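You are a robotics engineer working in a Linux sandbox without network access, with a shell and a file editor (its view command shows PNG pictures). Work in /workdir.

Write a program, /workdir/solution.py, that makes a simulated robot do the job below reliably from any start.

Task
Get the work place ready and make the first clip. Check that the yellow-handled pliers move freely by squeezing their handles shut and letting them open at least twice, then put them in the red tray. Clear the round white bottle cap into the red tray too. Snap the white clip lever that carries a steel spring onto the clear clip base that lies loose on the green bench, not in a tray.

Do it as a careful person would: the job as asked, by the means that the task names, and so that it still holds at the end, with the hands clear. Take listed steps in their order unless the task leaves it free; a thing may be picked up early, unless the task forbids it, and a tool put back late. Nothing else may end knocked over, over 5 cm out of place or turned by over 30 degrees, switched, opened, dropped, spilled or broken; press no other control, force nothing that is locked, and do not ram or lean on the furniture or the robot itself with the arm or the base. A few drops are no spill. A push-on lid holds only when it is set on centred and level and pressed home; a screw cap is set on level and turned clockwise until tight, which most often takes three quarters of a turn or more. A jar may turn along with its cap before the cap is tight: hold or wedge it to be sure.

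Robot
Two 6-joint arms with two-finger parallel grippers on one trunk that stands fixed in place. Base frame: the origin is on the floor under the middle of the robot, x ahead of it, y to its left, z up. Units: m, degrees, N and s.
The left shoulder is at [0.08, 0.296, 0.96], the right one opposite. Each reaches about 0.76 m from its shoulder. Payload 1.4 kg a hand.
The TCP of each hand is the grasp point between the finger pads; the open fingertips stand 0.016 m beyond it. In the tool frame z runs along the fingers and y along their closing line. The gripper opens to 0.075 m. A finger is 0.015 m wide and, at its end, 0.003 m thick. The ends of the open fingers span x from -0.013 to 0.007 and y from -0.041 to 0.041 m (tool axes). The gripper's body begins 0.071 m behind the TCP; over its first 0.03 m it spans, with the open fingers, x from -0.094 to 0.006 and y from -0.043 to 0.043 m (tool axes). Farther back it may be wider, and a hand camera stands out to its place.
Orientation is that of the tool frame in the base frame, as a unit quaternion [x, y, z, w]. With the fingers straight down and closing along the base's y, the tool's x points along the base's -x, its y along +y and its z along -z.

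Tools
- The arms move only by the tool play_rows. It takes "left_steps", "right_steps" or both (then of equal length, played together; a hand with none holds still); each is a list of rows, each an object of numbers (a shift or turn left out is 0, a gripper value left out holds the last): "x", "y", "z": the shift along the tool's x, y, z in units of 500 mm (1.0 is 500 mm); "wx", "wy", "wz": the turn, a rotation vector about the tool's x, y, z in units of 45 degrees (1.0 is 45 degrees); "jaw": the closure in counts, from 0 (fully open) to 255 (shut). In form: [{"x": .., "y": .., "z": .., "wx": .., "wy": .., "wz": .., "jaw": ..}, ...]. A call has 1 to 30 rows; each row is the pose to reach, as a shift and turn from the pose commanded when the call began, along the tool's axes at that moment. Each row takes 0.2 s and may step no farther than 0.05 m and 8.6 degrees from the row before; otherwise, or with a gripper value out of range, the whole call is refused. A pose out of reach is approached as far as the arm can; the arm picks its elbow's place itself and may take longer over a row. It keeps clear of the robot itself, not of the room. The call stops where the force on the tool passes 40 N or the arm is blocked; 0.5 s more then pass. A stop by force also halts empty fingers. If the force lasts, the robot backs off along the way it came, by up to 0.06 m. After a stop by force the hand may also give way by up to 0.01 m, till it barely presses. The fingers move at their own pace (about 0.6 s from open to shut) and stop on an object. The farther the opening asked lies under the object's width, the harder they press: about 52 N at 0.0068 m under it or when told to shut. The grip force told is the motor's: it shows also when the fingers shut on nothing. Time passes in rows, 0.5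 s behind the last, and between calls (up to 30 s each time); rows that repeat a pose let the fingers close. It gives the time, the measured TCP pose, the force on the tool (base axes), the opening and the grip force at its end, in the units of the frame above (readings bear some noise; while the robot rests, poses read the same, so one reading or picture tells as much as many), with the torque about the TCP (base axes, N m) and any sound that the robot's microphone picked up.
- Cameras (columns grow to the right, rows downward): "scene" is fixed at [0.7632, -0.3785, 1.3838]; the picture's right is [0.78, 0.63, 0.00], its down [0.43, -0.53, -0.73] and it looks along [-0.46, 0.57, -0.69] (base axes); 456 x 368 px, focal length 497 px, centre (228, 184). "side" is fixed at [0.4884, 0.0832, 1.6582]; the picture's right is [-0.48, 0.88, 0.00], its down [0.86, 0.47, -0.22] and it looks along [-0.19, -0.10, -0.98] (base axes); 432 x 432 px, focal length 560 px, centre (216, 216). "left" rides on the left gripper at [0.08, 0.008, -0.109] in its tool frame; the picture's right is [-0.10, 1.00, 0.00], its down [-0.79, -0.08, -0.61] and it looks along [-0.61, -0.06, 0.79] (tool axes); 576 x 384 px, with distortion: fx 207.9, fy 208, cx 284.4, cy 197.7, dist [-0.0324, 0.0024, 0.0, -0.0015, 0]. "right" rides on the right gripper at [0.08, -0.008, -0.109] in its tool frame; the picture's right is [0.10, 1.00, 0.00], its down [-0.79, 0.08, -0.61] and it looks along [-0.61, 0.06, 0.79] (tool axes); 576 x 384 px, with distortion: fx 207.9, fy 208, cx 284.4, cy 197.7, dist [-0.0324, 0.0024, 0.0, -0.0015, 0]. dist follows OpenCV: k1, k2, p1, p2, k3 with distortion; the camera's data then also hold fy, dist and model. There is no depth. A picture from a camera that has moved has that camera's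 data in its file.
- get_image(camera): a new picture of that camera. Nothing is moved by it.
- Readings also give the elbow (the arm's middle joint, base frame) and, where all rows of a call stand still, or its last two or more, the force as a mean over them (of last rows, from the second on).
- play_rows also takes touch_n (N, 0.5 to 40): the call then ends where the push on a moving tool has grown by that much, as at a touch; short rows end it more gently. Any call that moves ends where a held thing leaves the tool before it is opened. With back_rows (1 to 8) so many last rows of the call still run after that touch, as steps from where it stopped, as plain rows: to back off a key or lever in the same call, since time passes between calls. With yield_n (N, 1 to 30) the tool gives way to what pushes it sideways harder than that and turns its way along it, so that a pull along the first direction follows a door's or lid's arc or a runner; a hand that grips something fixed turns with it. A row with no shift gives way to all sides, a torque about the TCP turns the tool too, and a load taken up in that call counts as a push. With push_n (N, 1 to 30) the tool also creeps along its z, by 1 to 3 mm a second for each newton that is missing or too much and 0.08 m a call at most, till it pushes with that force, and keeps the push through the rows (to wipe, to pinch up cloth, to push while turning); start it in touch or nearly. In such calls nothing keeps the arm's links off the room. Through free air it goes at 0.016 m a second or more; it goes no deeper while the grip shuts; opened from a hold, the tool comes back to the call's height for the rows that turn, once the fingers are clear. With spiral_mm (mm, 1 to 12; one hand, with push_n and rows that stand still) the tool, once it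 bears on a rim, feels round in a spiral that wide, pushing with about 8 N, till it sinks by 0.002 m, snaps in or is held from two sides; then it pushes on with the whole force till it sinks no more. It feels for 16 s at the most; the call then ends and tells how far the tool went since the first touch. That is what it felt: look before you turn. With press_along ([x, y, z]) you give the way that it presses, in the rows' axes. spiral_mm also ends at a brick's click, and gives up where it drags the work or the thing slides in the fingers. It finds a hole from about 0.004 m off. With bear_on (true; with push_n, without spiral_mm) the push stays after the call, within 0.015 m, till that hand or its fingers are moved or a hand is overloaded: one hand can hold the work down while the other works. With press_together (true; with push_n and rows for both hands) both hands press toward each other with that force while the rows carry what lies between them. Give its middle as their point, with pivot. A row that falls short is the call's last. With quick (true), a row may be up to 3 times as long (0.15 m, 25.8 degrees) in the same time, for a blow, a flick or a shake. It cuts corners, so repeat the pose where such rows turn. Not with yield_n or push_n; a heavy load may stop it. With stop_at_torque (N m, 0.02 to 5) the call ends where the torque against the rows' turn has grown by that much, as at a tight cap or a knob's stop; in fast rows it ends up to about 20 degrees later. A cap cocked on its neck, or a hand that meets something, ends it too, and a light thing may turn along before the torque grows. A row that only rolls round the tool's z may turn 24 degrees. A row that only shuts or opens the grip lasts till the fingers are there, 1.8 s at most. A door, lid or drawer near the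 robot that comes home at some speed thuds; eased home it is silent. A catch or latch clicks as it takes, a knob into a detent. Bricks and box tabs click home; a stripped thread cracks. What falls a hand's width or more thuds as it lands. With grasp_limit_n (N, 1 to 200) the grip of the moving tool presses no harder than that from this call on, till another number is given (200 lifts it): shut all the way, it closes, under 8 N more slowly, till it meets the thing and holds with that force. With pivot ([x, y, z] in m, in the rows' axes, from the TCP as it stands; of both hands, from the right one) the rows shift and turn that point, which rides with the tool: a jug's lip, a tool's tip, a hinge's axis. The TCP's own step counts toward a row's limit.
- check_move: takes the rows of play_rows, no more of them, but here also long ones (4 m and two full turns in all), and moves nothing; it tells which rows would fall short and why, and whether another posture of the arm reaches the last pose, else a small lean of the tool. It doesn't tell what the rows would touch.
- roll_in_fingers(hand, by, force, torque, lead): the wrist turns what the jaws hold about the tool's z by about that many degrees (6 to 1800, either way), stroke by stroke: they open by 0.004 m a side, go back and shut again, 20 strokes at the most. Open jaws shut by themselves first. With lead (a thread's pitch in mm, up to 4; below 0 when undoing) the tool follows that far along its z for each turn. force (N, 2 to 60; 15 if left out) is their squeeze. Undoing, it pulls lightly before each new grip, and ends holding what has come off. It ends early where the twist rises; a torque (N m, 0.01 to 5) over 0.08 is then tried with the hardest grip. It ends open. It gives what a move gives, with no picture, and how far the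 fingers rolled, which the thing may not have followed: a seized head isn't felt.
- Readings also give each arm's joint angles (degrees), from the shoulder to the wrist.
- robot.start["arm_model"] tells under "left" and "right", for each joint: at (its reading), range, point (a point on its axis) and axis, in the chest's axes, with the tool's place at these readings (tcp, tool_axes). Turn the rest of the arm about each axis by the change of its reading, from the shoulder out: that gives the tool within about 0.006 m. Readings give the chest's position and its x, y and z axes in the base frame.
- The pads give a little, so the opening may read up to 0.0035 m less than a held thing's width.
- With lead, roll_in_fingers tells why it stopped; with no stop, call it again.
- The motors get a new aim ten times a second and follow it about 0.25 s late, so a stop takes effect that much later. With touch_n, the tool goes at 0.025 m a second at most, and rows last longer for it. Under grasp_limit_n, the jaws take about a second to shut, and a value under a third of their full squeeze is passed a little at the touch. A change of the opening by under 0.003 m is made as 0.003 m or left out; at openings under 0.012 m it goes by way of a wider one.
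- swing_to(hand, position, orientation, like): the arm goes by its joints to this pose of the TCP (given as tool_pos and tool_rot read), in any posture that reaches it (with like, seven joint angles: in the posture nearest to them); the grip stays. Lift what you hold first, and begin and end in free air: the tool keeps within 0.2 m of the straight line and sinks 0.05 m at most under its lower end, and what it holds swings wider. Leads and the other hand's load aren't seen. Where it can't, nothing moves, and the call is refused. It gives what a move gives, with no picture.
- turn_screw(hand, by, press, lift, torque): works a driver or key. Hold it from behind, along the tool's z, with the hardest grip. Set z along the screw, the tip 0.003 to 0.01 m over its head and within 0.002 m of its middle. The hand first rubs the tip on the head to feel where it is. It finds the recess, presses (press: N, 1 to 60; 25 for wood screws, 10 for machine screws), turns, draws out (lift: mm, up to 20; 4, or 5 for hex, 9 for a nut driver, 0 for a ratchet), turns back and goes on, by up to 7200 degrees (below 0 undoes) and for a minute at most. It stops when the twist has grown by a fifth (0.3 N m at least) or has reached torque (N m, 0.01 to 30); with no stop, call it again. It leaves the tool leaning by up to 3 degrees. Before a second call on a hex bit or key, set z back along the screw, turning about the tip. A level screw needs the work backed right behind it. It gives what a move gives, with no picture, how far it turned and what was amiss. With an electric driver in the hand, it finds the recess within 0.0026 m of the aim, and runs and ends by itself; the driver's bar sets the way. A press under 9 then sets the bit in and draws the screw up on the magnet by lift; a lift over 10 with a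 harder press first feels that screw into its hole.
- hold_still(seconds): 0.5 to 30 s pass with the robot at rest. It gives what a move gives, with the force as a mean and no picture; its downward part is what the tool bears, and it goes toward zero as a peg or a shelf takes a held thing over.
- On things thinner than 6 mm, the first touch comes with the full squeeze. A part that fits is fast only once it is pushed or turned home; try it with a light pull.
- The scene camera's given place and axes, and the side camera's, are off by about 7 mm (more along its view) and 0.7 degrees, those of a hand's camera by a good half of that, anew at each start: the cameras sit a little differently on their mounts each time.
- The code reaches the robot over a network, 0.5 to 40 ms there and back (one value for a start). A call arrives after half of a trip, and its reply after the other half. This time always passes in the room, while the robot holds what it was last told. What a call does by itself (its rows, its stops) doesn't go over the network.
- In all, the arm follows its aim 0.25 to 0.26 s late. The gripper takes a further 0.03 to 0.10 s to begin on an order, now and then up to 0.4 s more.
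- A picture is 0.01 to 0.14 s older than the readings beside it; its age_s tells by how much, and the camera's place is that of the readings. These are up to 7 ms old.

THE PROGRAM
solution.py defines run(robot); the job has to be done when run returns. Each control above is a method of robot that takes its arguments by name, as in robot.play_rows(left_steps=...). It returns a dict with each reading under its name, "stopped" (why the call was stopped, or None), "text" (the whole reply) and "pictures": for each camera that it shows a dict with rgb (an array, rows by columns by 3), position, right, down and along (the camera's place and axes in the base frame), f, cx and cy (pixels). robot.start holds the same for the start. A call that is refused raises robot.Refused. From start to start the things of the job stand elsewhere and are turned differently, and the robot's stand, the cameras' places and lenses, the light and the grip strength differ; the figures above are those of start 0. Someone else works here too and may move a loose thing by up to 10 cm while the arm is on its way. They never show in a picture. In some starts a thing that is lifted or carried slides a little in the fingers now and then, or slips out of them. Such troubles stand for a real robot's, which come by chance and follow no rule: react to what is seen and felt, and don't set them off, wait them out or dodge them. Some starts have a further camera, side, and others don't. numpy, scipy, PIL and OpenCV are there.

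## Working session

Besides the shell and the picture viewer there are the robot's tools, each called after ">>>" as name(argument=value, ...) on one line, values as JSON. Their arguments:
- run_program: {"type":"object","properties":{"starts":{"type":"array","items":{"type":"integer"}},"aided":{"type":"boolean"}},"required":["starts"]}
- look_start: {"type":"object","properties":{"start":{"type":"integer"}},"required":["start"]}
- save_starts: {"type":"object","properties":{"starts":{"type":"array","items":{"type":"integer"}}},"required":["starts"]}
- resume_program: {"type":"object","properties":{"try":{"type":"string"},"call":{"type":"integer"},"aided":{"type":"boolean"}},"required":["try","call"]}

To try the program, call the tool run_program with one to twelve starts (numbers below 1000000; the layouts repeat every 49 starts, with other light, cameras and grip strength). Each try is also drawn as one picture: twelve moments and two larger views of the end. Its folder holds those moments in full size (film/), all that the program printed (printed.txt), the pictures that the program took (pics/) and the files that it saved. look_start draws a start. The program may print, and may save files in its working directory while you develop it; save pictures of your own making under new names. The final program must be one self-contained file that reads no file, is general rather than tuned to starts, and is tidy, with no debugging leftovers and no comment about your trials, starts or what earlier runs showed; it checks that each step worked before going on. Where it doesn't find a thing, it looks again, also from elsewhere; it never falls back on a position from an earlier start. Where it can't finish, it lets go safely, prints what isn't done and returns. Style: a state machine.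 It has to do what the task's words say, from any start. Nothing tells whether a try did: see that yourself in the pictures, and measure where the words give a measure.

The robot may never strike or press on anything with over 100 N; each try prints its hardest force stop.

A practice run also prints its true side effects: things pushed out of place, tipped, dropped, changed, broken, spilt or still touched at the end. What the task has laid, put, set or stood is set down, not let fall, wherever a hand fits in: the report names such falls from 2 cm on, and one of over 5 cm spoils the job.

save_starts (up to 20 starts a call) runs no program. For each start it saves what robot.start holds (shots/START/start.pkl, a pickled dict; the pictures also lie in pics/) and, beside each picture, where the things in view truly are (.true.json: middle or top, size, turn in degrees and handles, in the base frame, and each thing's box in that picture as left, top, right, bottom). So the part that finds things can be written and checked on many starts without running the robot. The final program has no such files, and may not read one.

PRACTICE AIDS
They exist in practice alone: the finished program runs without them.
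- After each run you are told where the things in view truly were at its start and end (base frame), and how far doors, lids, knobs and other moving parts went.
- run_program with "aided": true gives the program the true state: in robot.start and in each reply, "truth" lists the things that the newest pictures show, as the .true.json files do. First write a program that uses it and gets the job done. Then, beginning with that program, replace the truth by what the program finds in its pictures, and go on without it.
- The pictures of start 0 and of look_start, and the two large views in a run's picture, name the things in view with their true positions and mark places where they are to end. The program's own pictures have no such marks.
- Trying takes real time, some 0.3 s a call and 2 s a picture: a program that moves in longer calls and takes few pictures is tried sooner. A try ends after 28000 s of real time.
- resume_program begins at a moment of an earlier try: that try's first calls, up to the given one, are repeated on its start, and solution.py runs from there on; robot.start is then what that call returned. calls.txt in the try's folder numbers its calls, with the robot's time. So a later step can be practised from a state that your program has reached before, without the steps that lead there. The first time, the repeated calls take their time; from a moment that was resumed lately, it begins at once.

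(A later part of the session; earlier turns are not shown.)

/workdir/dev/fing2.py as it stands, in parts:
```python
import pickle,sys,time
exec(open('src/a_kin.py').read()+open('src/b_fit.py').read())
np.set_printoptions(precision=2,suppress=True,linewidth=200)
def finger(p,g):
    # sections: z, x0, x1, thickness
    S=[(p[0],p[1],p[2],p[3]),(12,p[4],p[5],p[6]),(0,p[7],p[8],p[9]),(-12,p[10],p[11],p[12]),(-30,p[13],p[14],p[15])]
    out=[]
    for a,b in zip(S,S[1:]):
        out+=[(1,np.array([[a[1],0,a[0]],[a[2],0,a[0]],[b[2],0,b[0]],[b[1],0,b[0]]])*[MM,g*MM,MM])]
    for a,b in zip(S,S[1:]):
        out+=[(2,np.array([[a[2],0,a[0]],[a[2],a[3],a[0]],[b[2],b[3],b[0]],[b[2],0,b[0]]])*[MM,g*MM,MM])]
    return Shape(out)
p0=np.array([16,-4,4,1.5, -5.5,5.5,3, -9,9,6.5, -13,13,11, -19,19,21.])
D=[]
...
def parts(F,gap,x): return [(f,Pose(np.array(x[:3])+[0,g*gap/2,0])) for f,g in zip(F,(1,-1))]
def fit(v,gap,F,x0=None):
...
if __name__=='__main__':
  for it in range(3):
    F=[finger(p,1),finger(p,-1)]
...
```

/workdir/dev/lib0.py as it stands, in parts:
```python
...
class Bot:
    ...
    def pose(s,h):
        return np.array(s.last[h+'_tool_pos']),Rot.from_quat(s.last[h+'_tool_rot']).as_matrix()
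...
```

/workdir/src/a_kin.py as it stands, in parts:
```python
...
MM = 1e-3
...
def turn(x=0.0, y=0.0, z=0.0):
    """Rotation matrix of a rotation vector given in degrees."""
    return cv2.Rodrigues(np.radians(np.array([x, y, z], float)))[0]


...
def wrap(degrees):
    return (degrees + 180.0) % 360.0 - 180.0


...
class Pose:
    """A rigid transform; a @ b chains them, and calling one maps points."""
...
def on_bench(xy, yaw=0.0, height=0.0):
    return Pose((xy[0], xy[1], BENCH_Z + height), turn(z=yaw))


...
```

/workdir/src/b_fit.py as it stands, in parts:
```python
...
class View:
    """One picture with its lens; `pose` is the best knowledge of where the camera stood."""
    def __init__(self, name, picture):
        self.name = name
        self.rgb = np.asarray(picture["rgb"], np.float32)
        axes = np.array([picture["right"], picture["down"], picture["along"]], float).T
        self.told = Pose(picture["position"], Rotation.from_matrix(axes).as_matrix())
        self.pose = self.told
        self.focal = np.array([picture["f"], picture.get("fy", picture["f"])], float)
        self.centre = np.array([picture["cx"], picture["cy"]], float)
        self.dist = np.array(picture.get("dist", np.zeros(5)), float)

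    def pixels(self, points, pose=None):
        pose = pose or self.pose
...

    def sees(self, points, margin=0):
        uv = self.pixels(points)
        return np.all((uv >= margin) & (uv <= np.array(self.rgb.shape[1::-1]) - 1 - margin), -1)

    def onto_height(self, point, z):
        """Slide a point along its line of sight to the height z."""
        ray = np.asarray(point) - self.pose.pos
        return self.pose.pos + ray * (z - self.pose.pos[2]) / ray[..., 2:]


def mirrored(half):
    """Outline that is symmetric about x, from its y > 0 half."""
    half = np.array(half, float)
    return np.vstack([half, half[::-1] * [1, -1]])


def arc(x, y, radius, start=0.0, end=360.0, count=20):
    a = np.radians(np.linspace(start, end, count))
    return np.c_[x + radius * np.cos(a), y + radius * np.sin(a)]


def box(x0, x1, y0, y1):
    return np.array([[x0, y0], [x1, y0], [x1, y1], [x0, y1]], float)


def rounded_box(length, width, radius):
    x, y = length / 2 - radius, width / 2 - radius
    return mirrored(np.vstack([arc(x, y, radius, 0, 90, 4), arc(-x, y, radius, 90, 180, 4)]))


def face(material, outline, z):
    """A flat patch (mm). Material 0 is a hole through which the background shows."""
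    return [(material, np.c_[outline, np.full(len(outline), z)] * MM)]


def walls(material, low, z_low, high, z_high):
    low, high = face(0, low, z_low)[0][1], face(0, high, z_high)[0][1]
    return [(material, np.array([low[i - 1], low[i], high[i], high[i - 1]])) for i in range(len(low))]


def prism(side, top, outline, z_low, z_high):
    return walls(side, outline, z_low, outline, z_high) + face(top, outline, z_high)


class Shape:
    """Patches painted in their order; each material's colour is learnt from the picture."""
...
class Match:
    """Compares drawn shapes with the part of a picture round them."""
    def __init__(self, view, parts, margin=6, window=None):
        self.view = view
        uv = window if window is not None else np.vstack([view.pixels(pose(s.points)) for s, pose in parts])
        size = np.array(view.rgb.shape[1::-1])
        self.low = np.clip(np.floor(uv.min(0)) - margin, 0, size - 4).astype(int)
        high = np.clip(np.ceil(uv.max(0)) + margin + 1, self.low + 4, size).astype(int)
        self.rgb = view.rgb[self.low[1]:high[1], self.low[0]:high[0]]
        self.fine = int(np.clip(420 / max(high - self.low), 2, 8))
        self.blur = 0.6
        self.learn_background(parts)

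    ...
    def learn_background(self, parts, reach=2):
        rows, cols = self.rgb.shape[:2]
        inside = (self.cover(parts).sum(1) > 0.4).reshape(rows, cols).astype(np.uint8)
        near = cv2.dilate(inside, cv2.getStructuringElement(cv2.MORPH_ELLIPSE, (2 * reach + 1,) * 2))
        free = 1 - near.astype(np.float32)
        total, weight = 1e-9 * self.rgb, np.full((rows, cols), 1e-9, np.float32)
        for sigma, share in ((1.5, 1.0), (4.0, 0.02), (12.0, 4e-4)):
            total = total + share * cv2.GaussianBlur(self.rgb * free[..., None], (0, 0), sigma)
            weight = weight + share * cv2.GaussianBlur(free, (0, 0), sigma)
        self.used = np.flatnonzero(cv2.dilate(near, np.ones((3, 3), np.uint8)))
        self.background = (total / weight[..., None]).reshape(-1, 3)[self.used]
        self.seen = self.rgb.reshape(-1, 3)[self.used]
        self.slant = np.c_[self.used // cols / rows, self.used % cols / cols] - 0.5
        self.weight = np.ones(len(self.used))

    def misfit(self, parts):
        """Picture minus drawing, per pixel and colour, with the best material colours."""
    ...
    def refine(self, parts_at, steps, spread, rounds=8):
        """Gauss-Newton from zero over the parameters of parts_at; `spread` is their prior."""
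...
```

View /workdir/dev/a.png

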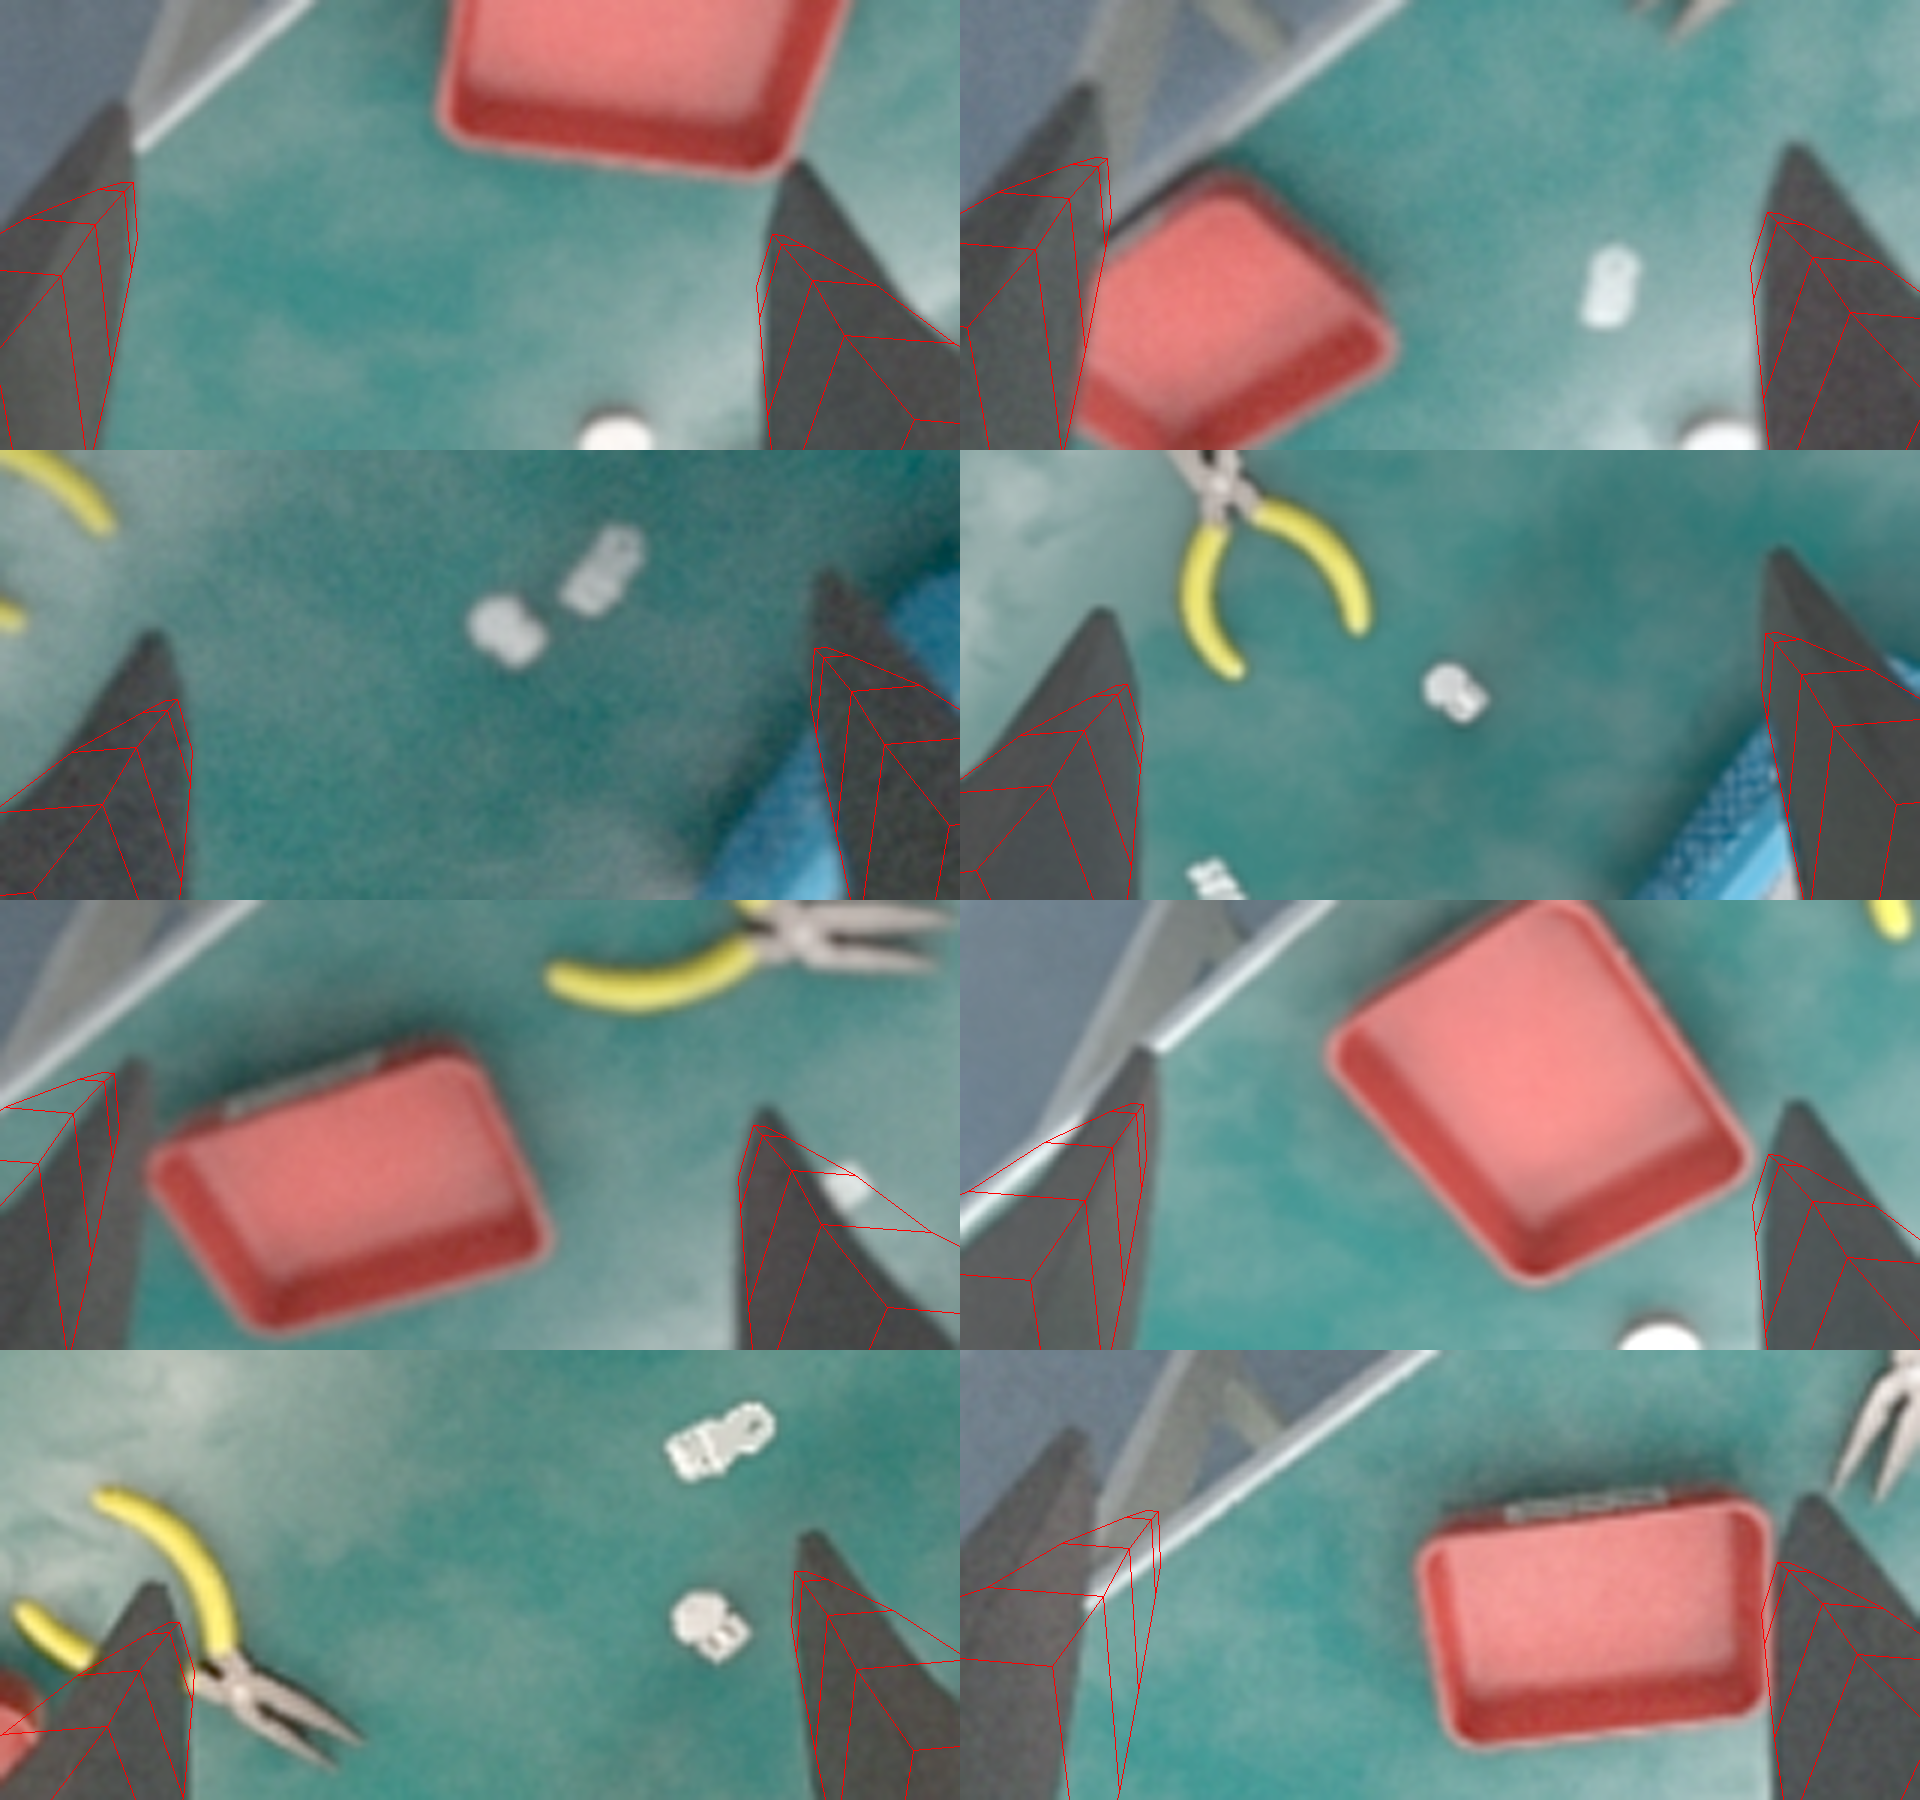

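```bash
cd /workdir; sed -i 's/^p0=.*/p0=np.array([16,-3,4.5,2, -6,5.5,3, -12,5.5,6, -22,5.5,10, -38,6,17.])/; s/for it in range(3)/for it in range(4)/' dev/fing2.py; python3 dev/fing2.py
```

```text
7.9475061893463135
[0.91 0.94 0.95 0.96 0.97] 96 mean [ 0.1   0.28 -1.25] sd [3.45 2.86 2.71] L [ 0.66  0.48 -1.25] R [-0.45  0.07 -1.26]
[ 16.    -2.93   4.85   2.51  -6.15   6.6    3.76 -12.82   5.72   6.07 -22.54   5.6    9.71 -38.     5.51  17.64]
7.74774169921875
[0.93 0.95 0.97 0.97 0.98] 97 mean [ 0.    0.21 -1.47] sd [3.44 2.89 2.55] L [ 0.4   0.4  -1.43] R [-0.4   0.01 -1.52]
[ 16.    -2.96   5.39   3.1   -6.14   6.73   3.75 -13.37   5.79   6.23 -22.98   5.64   9.54 -38.     5.05  18.12]
7.820978879928589
[0.94 0.96 0.97 0.98 0.98] 97 mean [-0.08  0.21 -1.37] sd [3.48 2.89 2.62] L [ 0.31  0.41 -1.3 ] R [-0.47  0.02 -1.44]
[ 16.    -2.82   6.03   3.51  -6.14   6.78   3.68 -14.02   6.     6.21 -23.46   5.68   9.4  -38.     4.67  18.69]
7.219586372375488
[0.94 0.96 0.97 0.98 0.99] 97 mean [-0.07  0.2  -1.49] sd [3.48 2.91 2.56] L [ 0.29  0.39 -1.32] R [-0.45  0.   -1.66]
[ 16.    -2.72   6.34   3.26  -6.13   6.81   3.66 -14.32   5.83   6.4  -23.89   5.6    9.44 -38.     4.38  18.99]
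```

View /workdir/dev/a.png

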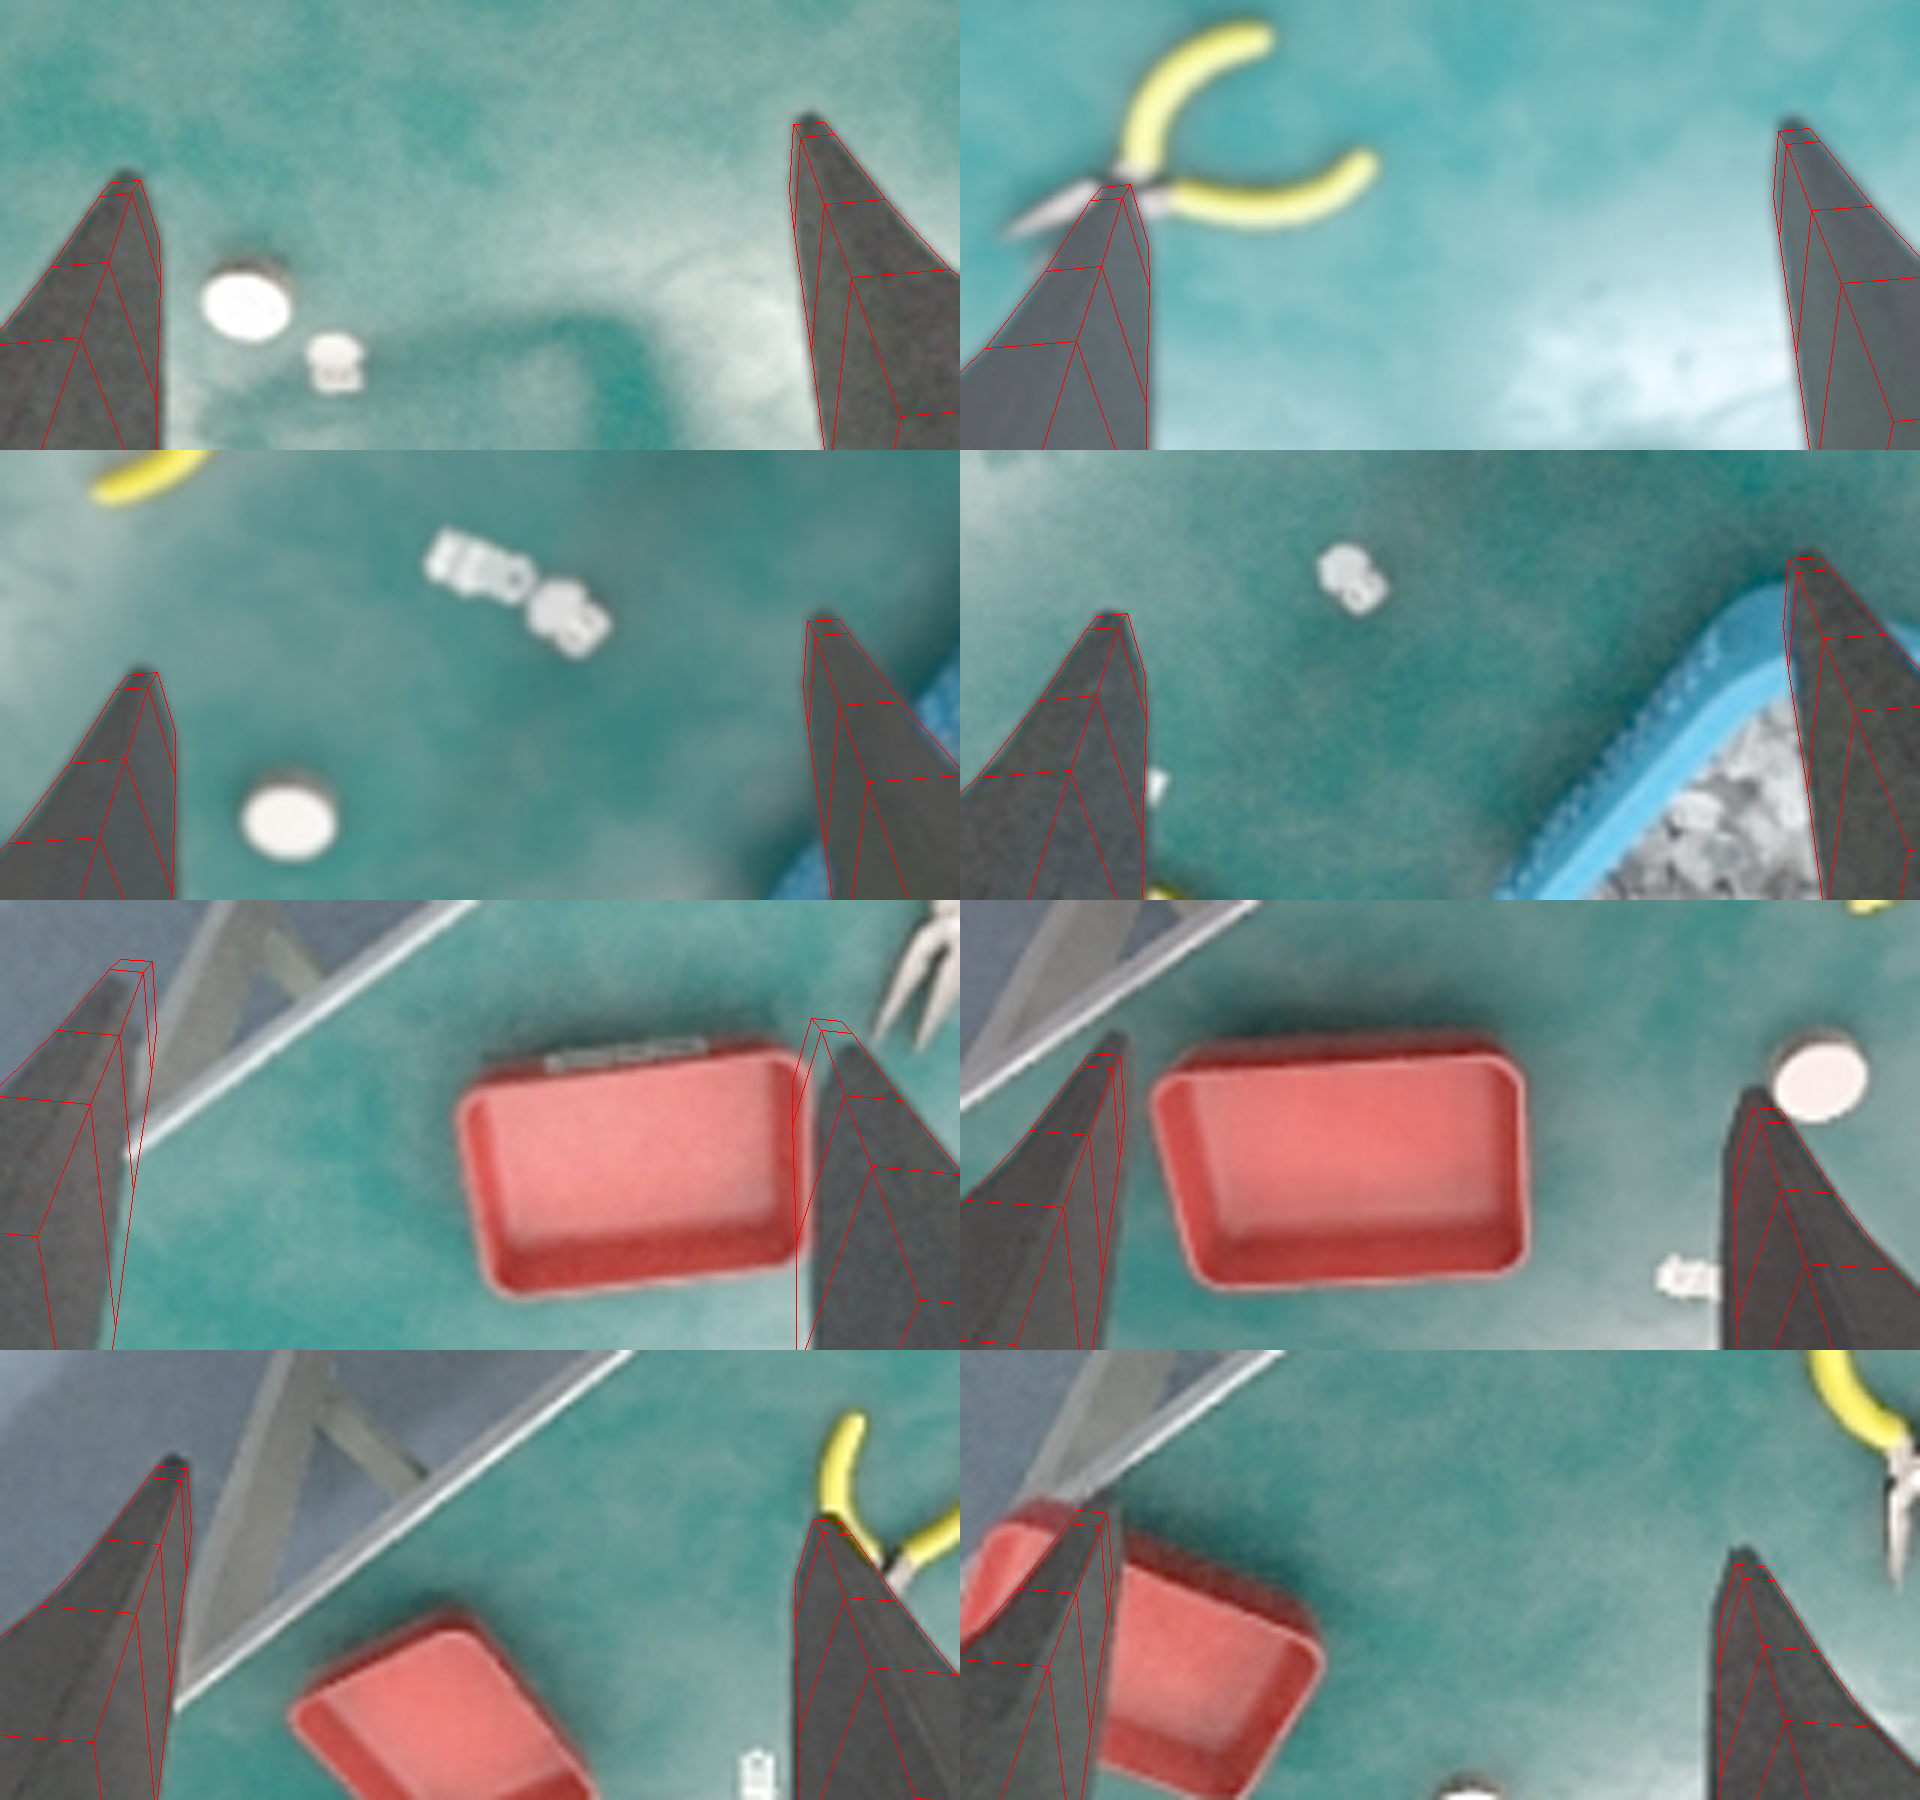

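```bash
cd /workdir; cat > dev/fing3.py <<'E'
src=open('dev/fing2.py').read().split("if __name__")[0]; exec(src)
p=np.array([17,-2.7,6.3,1.6,-6.1,6.5,3.66,-14.3,5.83,6.4,-23.9,5.6,9.44,-38,4.4,19])
for it in range(3):
    F=[finger(p,1),finger(p,-1)]
    R=[fit(v,gap,F) for v,gap,i in D]
    Q=np.array([m.quality for m,x in R]); X=np.array([x for m,x in R])*1000; good=Q>.9
    print(np.percentile(Q,[5,25,50,75,95]),good.sum(),'mean',X[good].mean(0),'sd',X[good].std(0),'L',X[good&(np.arange(98)%2==0)].mean(0),'R',X[good&(np.arange(98)%2==1)].mean(0))
    sel=[i for i in np.argsort(-Q)[:30]]
    for i in sel:
        m,x=R[i]; m.learn_background(parts(F,D[i][1],x),reach=4); r=np.linalg.norm(m.misfit(parts(F,D[i][1],x)),axis=1); m.weight=1/(1+(r/40)**2)
    def res(p):
        F=[finger(p,1),finger(p,-1)]
        return np.concatenate([(R[i][0].misfit(parts(F,D[i][1],R[i][1]))*np.sqrt(R[i][0].weight)[:,None]).ravel() for i in sel])
    for j in range(3):
        st=p*0+.3; st[2]=1e-6
        r=res(p); J=np.array([(res(p+d)-res(p-d))/2 for d in np.diag(st)]).T
        p=p+st*np.clip(np.linalg.solve(J.T@J+np.eye(len(p))*3000,-J.T@r),-4,4)
    print(p)
out=[]
k=16
for h in (0,1):
  for fi,g in enumerate((1,-1)):
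    acc=[]
    yy,zz=np.meshgrid(np.arange(-8,16,1/k),np.arange(22,-18,-1/k))
    P=np.stack([yy*0+6,g*yy,zz],-1)*MM
    for i in range(h,98,2):
        if Q[i]<.95: continue
        v,gap,_=D[i]; uv=v.pixels(P+R[i][1]+[0,g*gap/2,0]).astype(np.float32)
        acc.append(cv2.remap(v.rgb,uv,None,cv2.INTER_CUBIC))
    im=np.clip(np.mean(acc,0)*1.8,0,255).astype(np.uint8).copy()
    v,gap,_=D[h]; c=v.pose.pos-[0,g*gap/2,0]
    S=F[fi]; q=c+(S.points-c)*((.006-c[0])/(S.points[:,:1]-c[0]))
    for cc in np.split(np.c_[(g*q[:,1]*1000+8)*k,(22-q[:,2]*1000)*k],S.cuts): cv2.polylines(im,[cc.round().astype(np.int32)],True,(255,0,0))
    out.append(im)
cv2.imwrite('dev/a.png',np.hstack(out)[...,::-1])
E
python3 dev/fing3.py
```

```text
[0.94 0.96 0.97 0.98 0.98] 97 mean [ 0.04  0.21 -1.67] sd [3.51 2.91 2.58] L [ 0.45  0.41 -1.61] R [-0.38  0.02 -1.73]
[ 16.49  -3.03   6.3    3.07  -6.     6.74   3.72 -15.13   5.92   6.31 -24.48   5.75   9.23 -38.     4.05  19.39]
[0.95 0.96 0.97 0.98 0.99] 97 mean [-0.06  0.21 -1.51] sd [3.52 2.9  2.7 ] L [ 0.34  0.43 -1.48] R [-0.46 -0.01 -1.54]
[ 16.27  -2.7    6.3    3.3   -6.02   6.72   3.77 -15.68   5.94   6.31 -25.36   5.97   9.01 -38.     3.61  19.79]
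[0.94 0.96 0.98 0.98 0.99] 97 mean [-0.06  0.21 -1.52] sd [3.53 2.9  2.8 ] L [ 0.31  0.44 -1.35] R [-0.44 -0.02 -1.7 ]
[ 16.17  -2.74   6.3    3.31  -6.07   6.79   3.7  -15.78   6.07   6.24 -25.36   6.19   8.79 -38.     3.36  20.03]
```

View /workdir/dev/a.png

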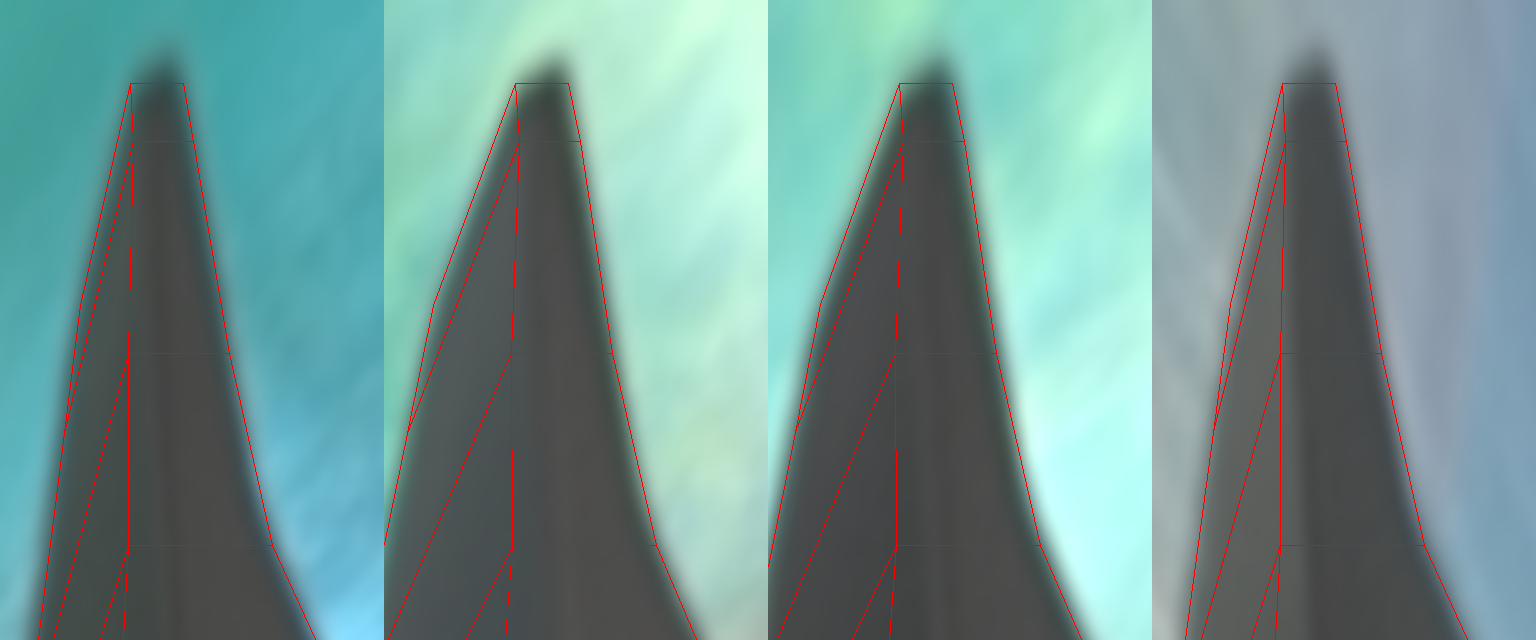

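```bash
cd /workdir; python3 - <<'E'
s=open('dev/fing3.py').read()
s=s.replace("p=np.array([17,-2.7,6.3,1.6,-6.1,6.5,3.66,-14.3,5.83,6.4,-23.9,5.6,9.44,-38,4.4,19])","""
def finger(p,g):
    S=[(16.5,p[0],6,p[1],p[2]),(14.5,p[3],6,.9,p[4]),(-1.5,p[5],6,.9,p[6]),(-13.5,p[7],6,.9,p[8]),(-31.5,p[9],6,.9,p[10])]
    out=[]
    for a,b in zip(S,S[1:]):
        out+=[(1,np.array([[a[1],a[3],a[0]],[a[2],a[3],a[0]],[b[2],b[3],b[0]],[b[1],b[3],b[0]]])*[MM,g*MM,MM])]
    for a,b in zip(S,S[1:]):
        out+=[(2,np.array([[a[2],a[3],a[0]],[a[2],a[4],a[0]],[b[2],b[4],b[0]],[b[2],b[3],b[0]]])*[MM,g*MM,MM])]
    return Shape(out)
p=np.array([2,1.7,2.8,-6,3.3,-18,6.25,-29,8.9,-42,19.5])""").replace("st[2]=1e-6","st[[0,3,5,7,9]]=.8")
open('dev/fing4.py','w').write(s)
E
python3 dev/fing4.py
```

```text
[0.93 0.95 0.97 0.98 0.99] 98 mean [ 0.02  0.19 -0.07] sd [3.46 2.9  2.47] L [0.27 0.35 0.24] R [-0.24  0.02 -0.38]
[  2.41   1.52   2.16  -5.98   3.66 -18.47   6.35 -29.3    8.82 -41.64  18.93]
[0.93 0.96 0.97 0.98 0.99] 98 mean [-0.1   0.21  0.08] sd [3.49 2.91 2.57] L [0.17 0.36 0.3 ] R [-0.38  0.07 -0.14]
[  2.3    1.39   1.79  -5.81   3.84 -18.85   6.47 -29.61   8.81 -41.64  18.73]
[0.93 0.96 0.97 0.98 0.99] 98 mean [-0.16  0.2   0.02] sd [3.5  2.91 2.65] L [0.1  0.36 0.23] R [-0.43  0.04 -0.19]
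[  2.1    1.29   1.76  -5.88   3.85 -19.05   6.5  -29.67   8.82 -41.25  18.81]
```

View /workdir/dev/a.png

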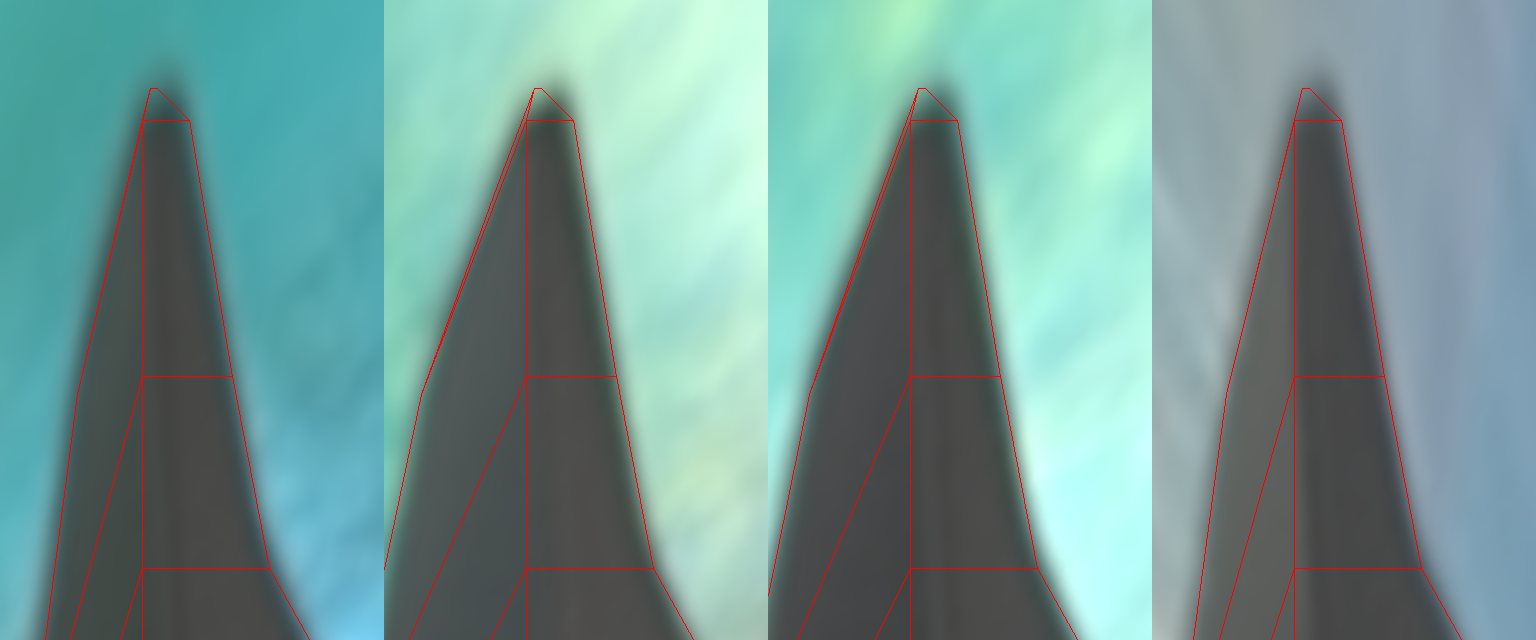

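```bash
cd /workdir; python3 - <<'E'
import json,glob,collections,numpy as np
N=collections.Counter(); S=collections.defaultdict(set)
for i in range(49):
    T={}
    for f in glob.glob(f'shots/{i}/pics/000_*.true.json'):
        d=json.load(open(f))
        for t in (d if isinstance(d,list) else d['things']): T[(t['name'],tuple(t.get('centre',t.get('top'))))]=t
    for (n,c),t in T.items():
        N[n]+=1; S[n].add(tuple(t.get('size',())))
for n in N: print(n,N[n],list(S[n])[:4])
print(open('shots/0/pics/000_left.true.json').read()[:300])
E
```

```text
pliers handle 49 [()]
long-nose pliers 49 [(0.12, 0.047, 0.01)]
reject tray 49 [(0.096, 0.071)]
white bottle cap 49 [(0.029, 0.028, 0.011)]
clear clip base 49 [(0.031, 0.014, 0.007)]
press lever 42 [()]
sprung white clip lever 49 [(0.022, 0.018, 0.002)]
red reject tray 48 [(0.11, 0.085, 0.028)]
spring press 39 [(0.09, 0.245, 0.078)]
small blue basket 43 [(0.25, 0.33, 0.102)]
clip thumb lever 119 [()]
finished spring clip 15 [(0.031, 0.014, 0.007)]
yellow parts tray 19 [(0.17, 0.125, 0.018)]
counter key 2 [()]
counter reset knob 2 [()]
piece counter 2 [(0.08, 0.08, 0.054)]
parts scale 2 [(0.19, 0.24, 0.053)]
white weighing cup 1 [(0.092, 0.09, 0.075)]
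scale tare key 1 [()]
{"time_s": 0.0, "things": [{"name": "pliers handle", "centre": [0.382, 0.122, 0.755], "handles": [[0.36, 0.137, 0.755]], "moves": "turns", "axis": [0.0, 0.0, -1.0], "pivot": [0.402, 0.11, 0.755], "now": -0.0, "shut_open": [0.0, 18.0], "box": [206, 123, 241, 168]}, {"name": "long-nose pliers", "centr
```

```bash
cd /workdir; python3 - <<'E'
s=open('src/b_fit.py').read()
s=s.replace('''        self.dist = np.array(picture.get("dist", np.zeros(5)), float)
''','''        self.dist = np.array(picture.get("dist", np.zeros(5)), float)
        self.hidden = np.zeros(self.rgb.shape[:2], np.uint8)
''')
s=s.replace('''    def sees(self, points, margin=0):
        uv = self.pixels(points)
        return np.all((uv >= margin) & (uv <= np.array(self.rgb.shape[1::-1]) - 1 - margin), -1)
''','''    def sample(self, picture, points, outside=0):
        uv = self.pixels(points).astype(np.float32)
        return cv2.remap(picture, uv.reshape(len(uv), -1, 2), None, cv2.INTER_LINEAR, borderValue=outside)

    def shows(self, points):
        """Share of the points that lie in the picture and aren't hidden by the hand."""
        return 1 - self.sample(self.hidden, points, outside=1).mean()

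    def hide(self, points):
        cv2.fillConvexPoly(self.hidden, cv2.convexHull(np.round(self.pixels(points)).astype(np.int32)), 1)
''')
s=s.replace('''        self.fine = int(''','''        self.open = 1 - view.hidden[self.low[1]:high[1], self.low[0]:high[0]]
        self.fine = int(''')
s=s.replace("free = 1 - near.astype(np.float32)","free = ((1 - near) * self.open).astype(np.float32)")
s=s.replace("np.flatnonzero(cv2.dilate(near, np.ones((3, 3), np.uint8)))","np.flatnonzero(cv2.dilate(near, np.ones((3, 3), np.uint8)) * self.open)")
open('src/b_fit.py','w').write(s)
E
cat > src/c_things.py <<'E'

# ---------------------------------------------------------------- the things of the job

def lever_shape():
    """x points to the thumb pad; the origin is the middle of the plate."""
    plate = mirrored([(11.4, 4.0), (5.4, 9.4), (0.05, 8.8), (0.05, 5.6), (-2.6, 5.6), (-2.6, 7.9), (-9.95, 7.6),
                      (-11.4, 5.6)])
    return Shape(prism(2, 1, plate, -0.4, 0.4) + face(3, box(-8.2, -2.4, -4.7, 4.7), 0.4)
                 + face(4, box(8.25, 8.85, -2, 2), 0.4))


def base_shape():
    """x points to the round end with the hole."""
    plate = mirrored(np.vstack([arc(8.7, 0, 7.06, 0, 128, 8), [(-1.05, 7.1), (-14.3, 7.1), (-15.75, 5.0)]]))
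    patches = face(1, plate, 0) + face(1, plate, 1.6) + walls(2, plate, 0, plate, 1.6)
    for hole in (arc(10.25, 0, 1.9, count=12), box(-10.7, -5.25, 3.45, 4.2), box(-10.7, -5.25, -4.2, -3.45)):
        patches += face(0, hole, 0.8)
    patches += prism(3, 3, box(-14.55, -11.55, -4.8, 4.8), 1.6, 2.3) + prism(3, 3, box(-4.8, -3.2, -7.1, 7.1), 1.6, 3.4)
    for side in (1, -1):
        patches += prism(4, 4, box(-4.8, -3.2, 5.9 * side, 7.1 * side), 1.6, 6.1)
    return Shape(patches)


def pliers_shape():
    """x points from the pivot to the handles."""
    spine = np.array([(15.1, 8.3), (22, 16.1), (31, 22.7), (41, 26.9), (51, 28.7), (61, 28.3), (73.7, 24.9)])
    radius = np.array([[4.1, 5.0, 4.5, 4.4, 4.3, 4.1, 2.6]]).T
    along = np.gradient(spine, axis=0)
    across = along[:, ::-1] * [-1, 1] / np.linalg.norm(along, axis=1, keepdims=True)
    steel = mirrored([(16, 4.1), (13, 11.2), (3, 6.7), (-10, 9.4), (-42.9, 8.6), (-42.9, 7.3), (-6.1, 1)])
    patches = prism(2, 2, steel, 3, 7)
    for side in ([1, 1], [1, -1]):
        for angle in np.radians([-60, -30, 0, 30, 60]):
            width = across * radius * np.cos(angle)
            patches += face(1, np.vstack([spine + width, (spine - width)[::-1]]) * side, 5 + 4.7 * np.sin(angle))
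    return Shape(patches)


def tray_shape():
    rim = rounded_box(111.8, 87.4, 10.9)
    return Shape(walls(2, rounded_box(100.5, 74, 9), 0, rim, 28) + face(3, rim, 28)
                 + face(1, rounded_box(101, 76.6, 5.5), 28))


def finger_shape(side):
    """In the tool's axes with the jaws shut; a section is z, far x, inner y and outer y."""
    sections = [(17, 2, 1.7, 2.9), (14.5, -5.9, 0.9, 3.7), (-1.5, -19, 0.9, 6.5), (-13.5, -29.7, 0.9, 8.8),
                (-31.5, -41, 0.9, 18.8)]
    pad = [[(far, inner, z), (6, inner, z)] for z, far, inner, _ in sections]
    edge = [[(6, inner, z), (6, outer, z)] for z, _, inner, outer in sections]
    return Shape([(material, np.array(a + b[::-1]) * [MM, side * MM, MM])
                  for material, lines in ((1, pad), (2, edge)) for a, b in zip(lines, lines[1:])])


def whiteness(rgb):
    return rgb.min(-1) - 0.5 * np.abs(rgb[..., 1] - rgb[..., 0])


def yellowness(rgb):
    return rgb[..., :2].min(-1) - rgb[..., 2]


def redness(rgb):
    return rgb[..., 0] - rgb[..., 1:].max(-1)


class Kind:
    """How a thing looks: `rest` is its pose lying on the bench, `mark` the point by which it is located,
    `period` the turn after which it looks the same, and `tint` the colour measure that makes it stand out."""

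    def __init__(self, name, shape, mark, period, tint, rest=None):
        self.name, self.shape, self.period, self.tint = name, shape, period, tint
        self.mark, self.rest = np.array(mark) * MM, rest or Pose()
        self.outline = self.rest(shape.points)
        self.radius = np.linalg.norm((self.outline - self.mark)[:, :2], axis=1).max()
        self.cell = max(1.2 * MM, self.radius / 30)

    def parts(self, pose):
        return [(self.shape, pose @ self.rest)]

    def stencil(self, yaw):
        """The thing from above, and the zone in which that is compared."""
        half = int(self.radius / self.cell) + 5
        canvas = np.zeros((8 * half + 4,) * 2, np.uint8)
        plan = ((self.outline - self.mark) @ turn(z=yaw).T)[:, :2] / self.cell * 4 + 4 * half + 1.5
        for material, corners in zip(self.shape.materials, np.split(np.round(plan).astype(np.int32), self.shape.cuts)):
            if material == 1 or self.tint is not yellowness:
                cv2.fillPoly(canvas, [corners], 255 * (material > 0))
        stencil = cv2.resize(canvas, (2 * half + 1,) * 2, interpolation=cv2.INTER_AREA).astype(np.float32) / 255
        zone = cv2.dilate((stencil > 0.3).astype(np.float32), cv2.getStructuringElement(cv2.MORPH_ELLIPSE, (9, 9)))
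        return cv2.GaussianBlur(stencil, (0, 0), 0.7), zone / zone.sum()


LEVER = Kind("lever", lever_shape(), (0, 0, 3.5), 360, whiteness, Pose((0, 0, 3.5 * MM), turn(y=13)))
BASE = Kind("base", base_shape(), (0, 0, 1.6), 360, whiteness)
CAP = Kind("cap", Shape(prism(2, 1, arc(0, 0, 14.6), 0, 11)), (0, 0, 8), 0, whiteness)
PLIERS = Kind("pliers", pliers_shape(), (30, 0, 5), 360, yellowness)
TRAY = Kind("tray", tray_shape(), (0, 0, 24), 180, redness)
KINDS = (TRAY, PLIERS, CAP, BASE, LEVER)
FINGERS = {side: finger_shape(side) for side in (1, -1)}


def fingers_at(tool, gap):
    return [(shape, tool @ Pose((0, side * gap / 2, 0))) for side, shape in FINGERS.items()]


def likely_poses(view, kind, centre, radius, yaws, floor=0.0, count=4):
    """Poses near a place at which the picture, laid flat on the bench, resembles the thing from above."""
    steps = np.arange(-1, 1, kind.cell / (radius + kind.radius)) * (radius + kind.radius)
    x, y = np.meshgrid(centre[0] + steps, centre[1] + steps)
    grid = np.dstack([x, y, np.full(x.shape, BENCH_Z + floor + kind.mark[2])])
    plan, known = view.sample(kind.tint(view.rgb), grid), 1 - view.sample(view.hidden, grid, 1).astype(np.float32)
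    plan = np.where(known > 0, plan, np.median(plan[known > 0]) if known.any() else 0).astype(np.float32)
    scores = []
    for yaw in yaws:
        stencil, zone = kind.stencil(yaw)
        stencil -= (stencil * zone).sum()
        spread = cv2.filter2D(plan * plan, -1, zone) - cv2.filter2D(plan, -1, zone) ** 2
        scores.append(cv2.filter2D(plan, -1, stencil * zone) / np.sqrt((stencil ** 2 * zone).sum() * (spread + 100)))
    best = np.max(scores, 0) * (np.hypot(x - centre[0], y - centre[1]) < radius)
    rows, cols = np.nonzero((best > 0.45) & (best >= cv2.dilate(best, np.ones((9, 9)))))
    poses = []
    for row, col in sorted(zip(rows, cols), key=lambda at: -best[at])[:count]:
        rot = turn(z=yaws[np.argmax([score[row, col] for score in scores])])
        poses.append(Pose(grid[row, col] - rot @ kind.mark, rot))
    return poses


class Sighting:
    """A thing's shape fitted to a picture, starting from a pose near the right one."""

    def __init__(self, view, kind, guess):
        self.view, self.kind = view, kind
        mark = guess(kind.mark)
        ray = mark - view.pose.pos
        pixel = np.linalg.norm(ray) / view.focal[0]
        match = Match(view, kind.parts(guess), margin=9)

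        def pose_at(x):
            match.blur = 0.3 + 0.25 * np.exp(x[4])
            rot = turn(z=x[2] * bool(kind.period)) @ guess.rot
            return Pose(mark + pixel * np.array([x[0], x[1], 0]) + ray * x[3] - rot @ kind.mark, rot)

        self.size = kind.radius / pixel
        self.pose = pose_at(match.refine(lambda x: kind.parts(pose_at(x)), [0.3, 0.3, 20 / self.size, 0.3 / self.size, 0.3],
                                         [10, 10, 20, 0.02, 1], rounds=10))
        self.quality = match.quality
        self.colour = match.colours[0]
        self.ground = np.median(match.background, axis=0)
E
cat > dev/load.py <<'E'
import pickle,sys,time,json,glob
for f in sorted(glob.glob('/workdir/src/[a-z]_*.py')): exec(compile(open(f).read(),f,'exec'))
np.set_printoptions(precision=2,suppress=True,linewidth=200)
TN={'tray':'red reject tray','pliers':'long-nose pliers','cap':'white bottle cap','base':'clear clip base','lever':'sprung white clip lever'}
def true_poses(things):
    T={t['name']:t for t in things}; P={}
    for k,n in TN.items():
        if n in T: P[k]=on_bench(T[n]['centre'],T[n]['yaw'])
    if 'reject tray' in T and 'tray' not in P: P['tray']=on_bench(T['reject tray']['top'],T['reject tray']['yaw'])
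    if 'pliers handle' in T and 'pliers' in P: P['pliers']=on_bench(T['pliers handle']['pivot'],T['long-nose pliers']['yaw']-3)
    return P
def shot_things(i,cams=('scene','side','left','right')):
    return sum([json.load(open(f'/workdir/shots/{i}/pics/000_{c}.true.json'))['things'] for c in cams],[])
def shot(i): return pickle.load(open(f'/workdir/shots/{i}/start.pkl','rb'))
E
cat > dev/det1.py <<'E'
exec(open('/workdir/dev/load.py').read())
out=[]
for i in range(int(sys.argv[1]),49,2):
    s=shot(i); T=true_poses(shot_things(i))
    for c in ('scene','side','left','right'):
        v=View(c,s['pictures'][c]); vis=[t['name'] for t in shot_things(i,[c])]
        for k in KINDS:
            yaws=np.arange(0,k.period or 1,15)
            for rank,g in enumerate(likely_poses(v,k,(.5,0),.3,yaws,count=5)):
                S=Sighting(v,k,g)
                p=v.onto_height(S.pose(k.mark),BENCH_Z+k.mark[2])
                d={n:np.linalg.norm((p-T[n](k.mark))[:2]) for n in T}
                out.append(dict(i=i,c=c,k=k.name,rank=rank,q=S.quality,col=S.colour,gr=S.ground,d=d,dyaw=wrap(S.pose.yaw-T[k.name].yaw),vis=TN[k.name] in vis,p=p,size=S.size,scale=np.linalg.norm(S.pose(k.mark)-v.pose.pos)/np.linalg.norm(p-v.pose.pos)))
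pickle.dump(out,open(f'dev/det{sys.argv[1]}.pkl','wb'))
E
export OMP_NUM_THREADS=1 OPENBLAS_NUM_THREADS=1; time (python3 dev/det1.py 0 & python3 dev/det1.py 1; wait)
```

```text
real	7m54.717s
user	14m41.106s
sys	0m7.583s
```

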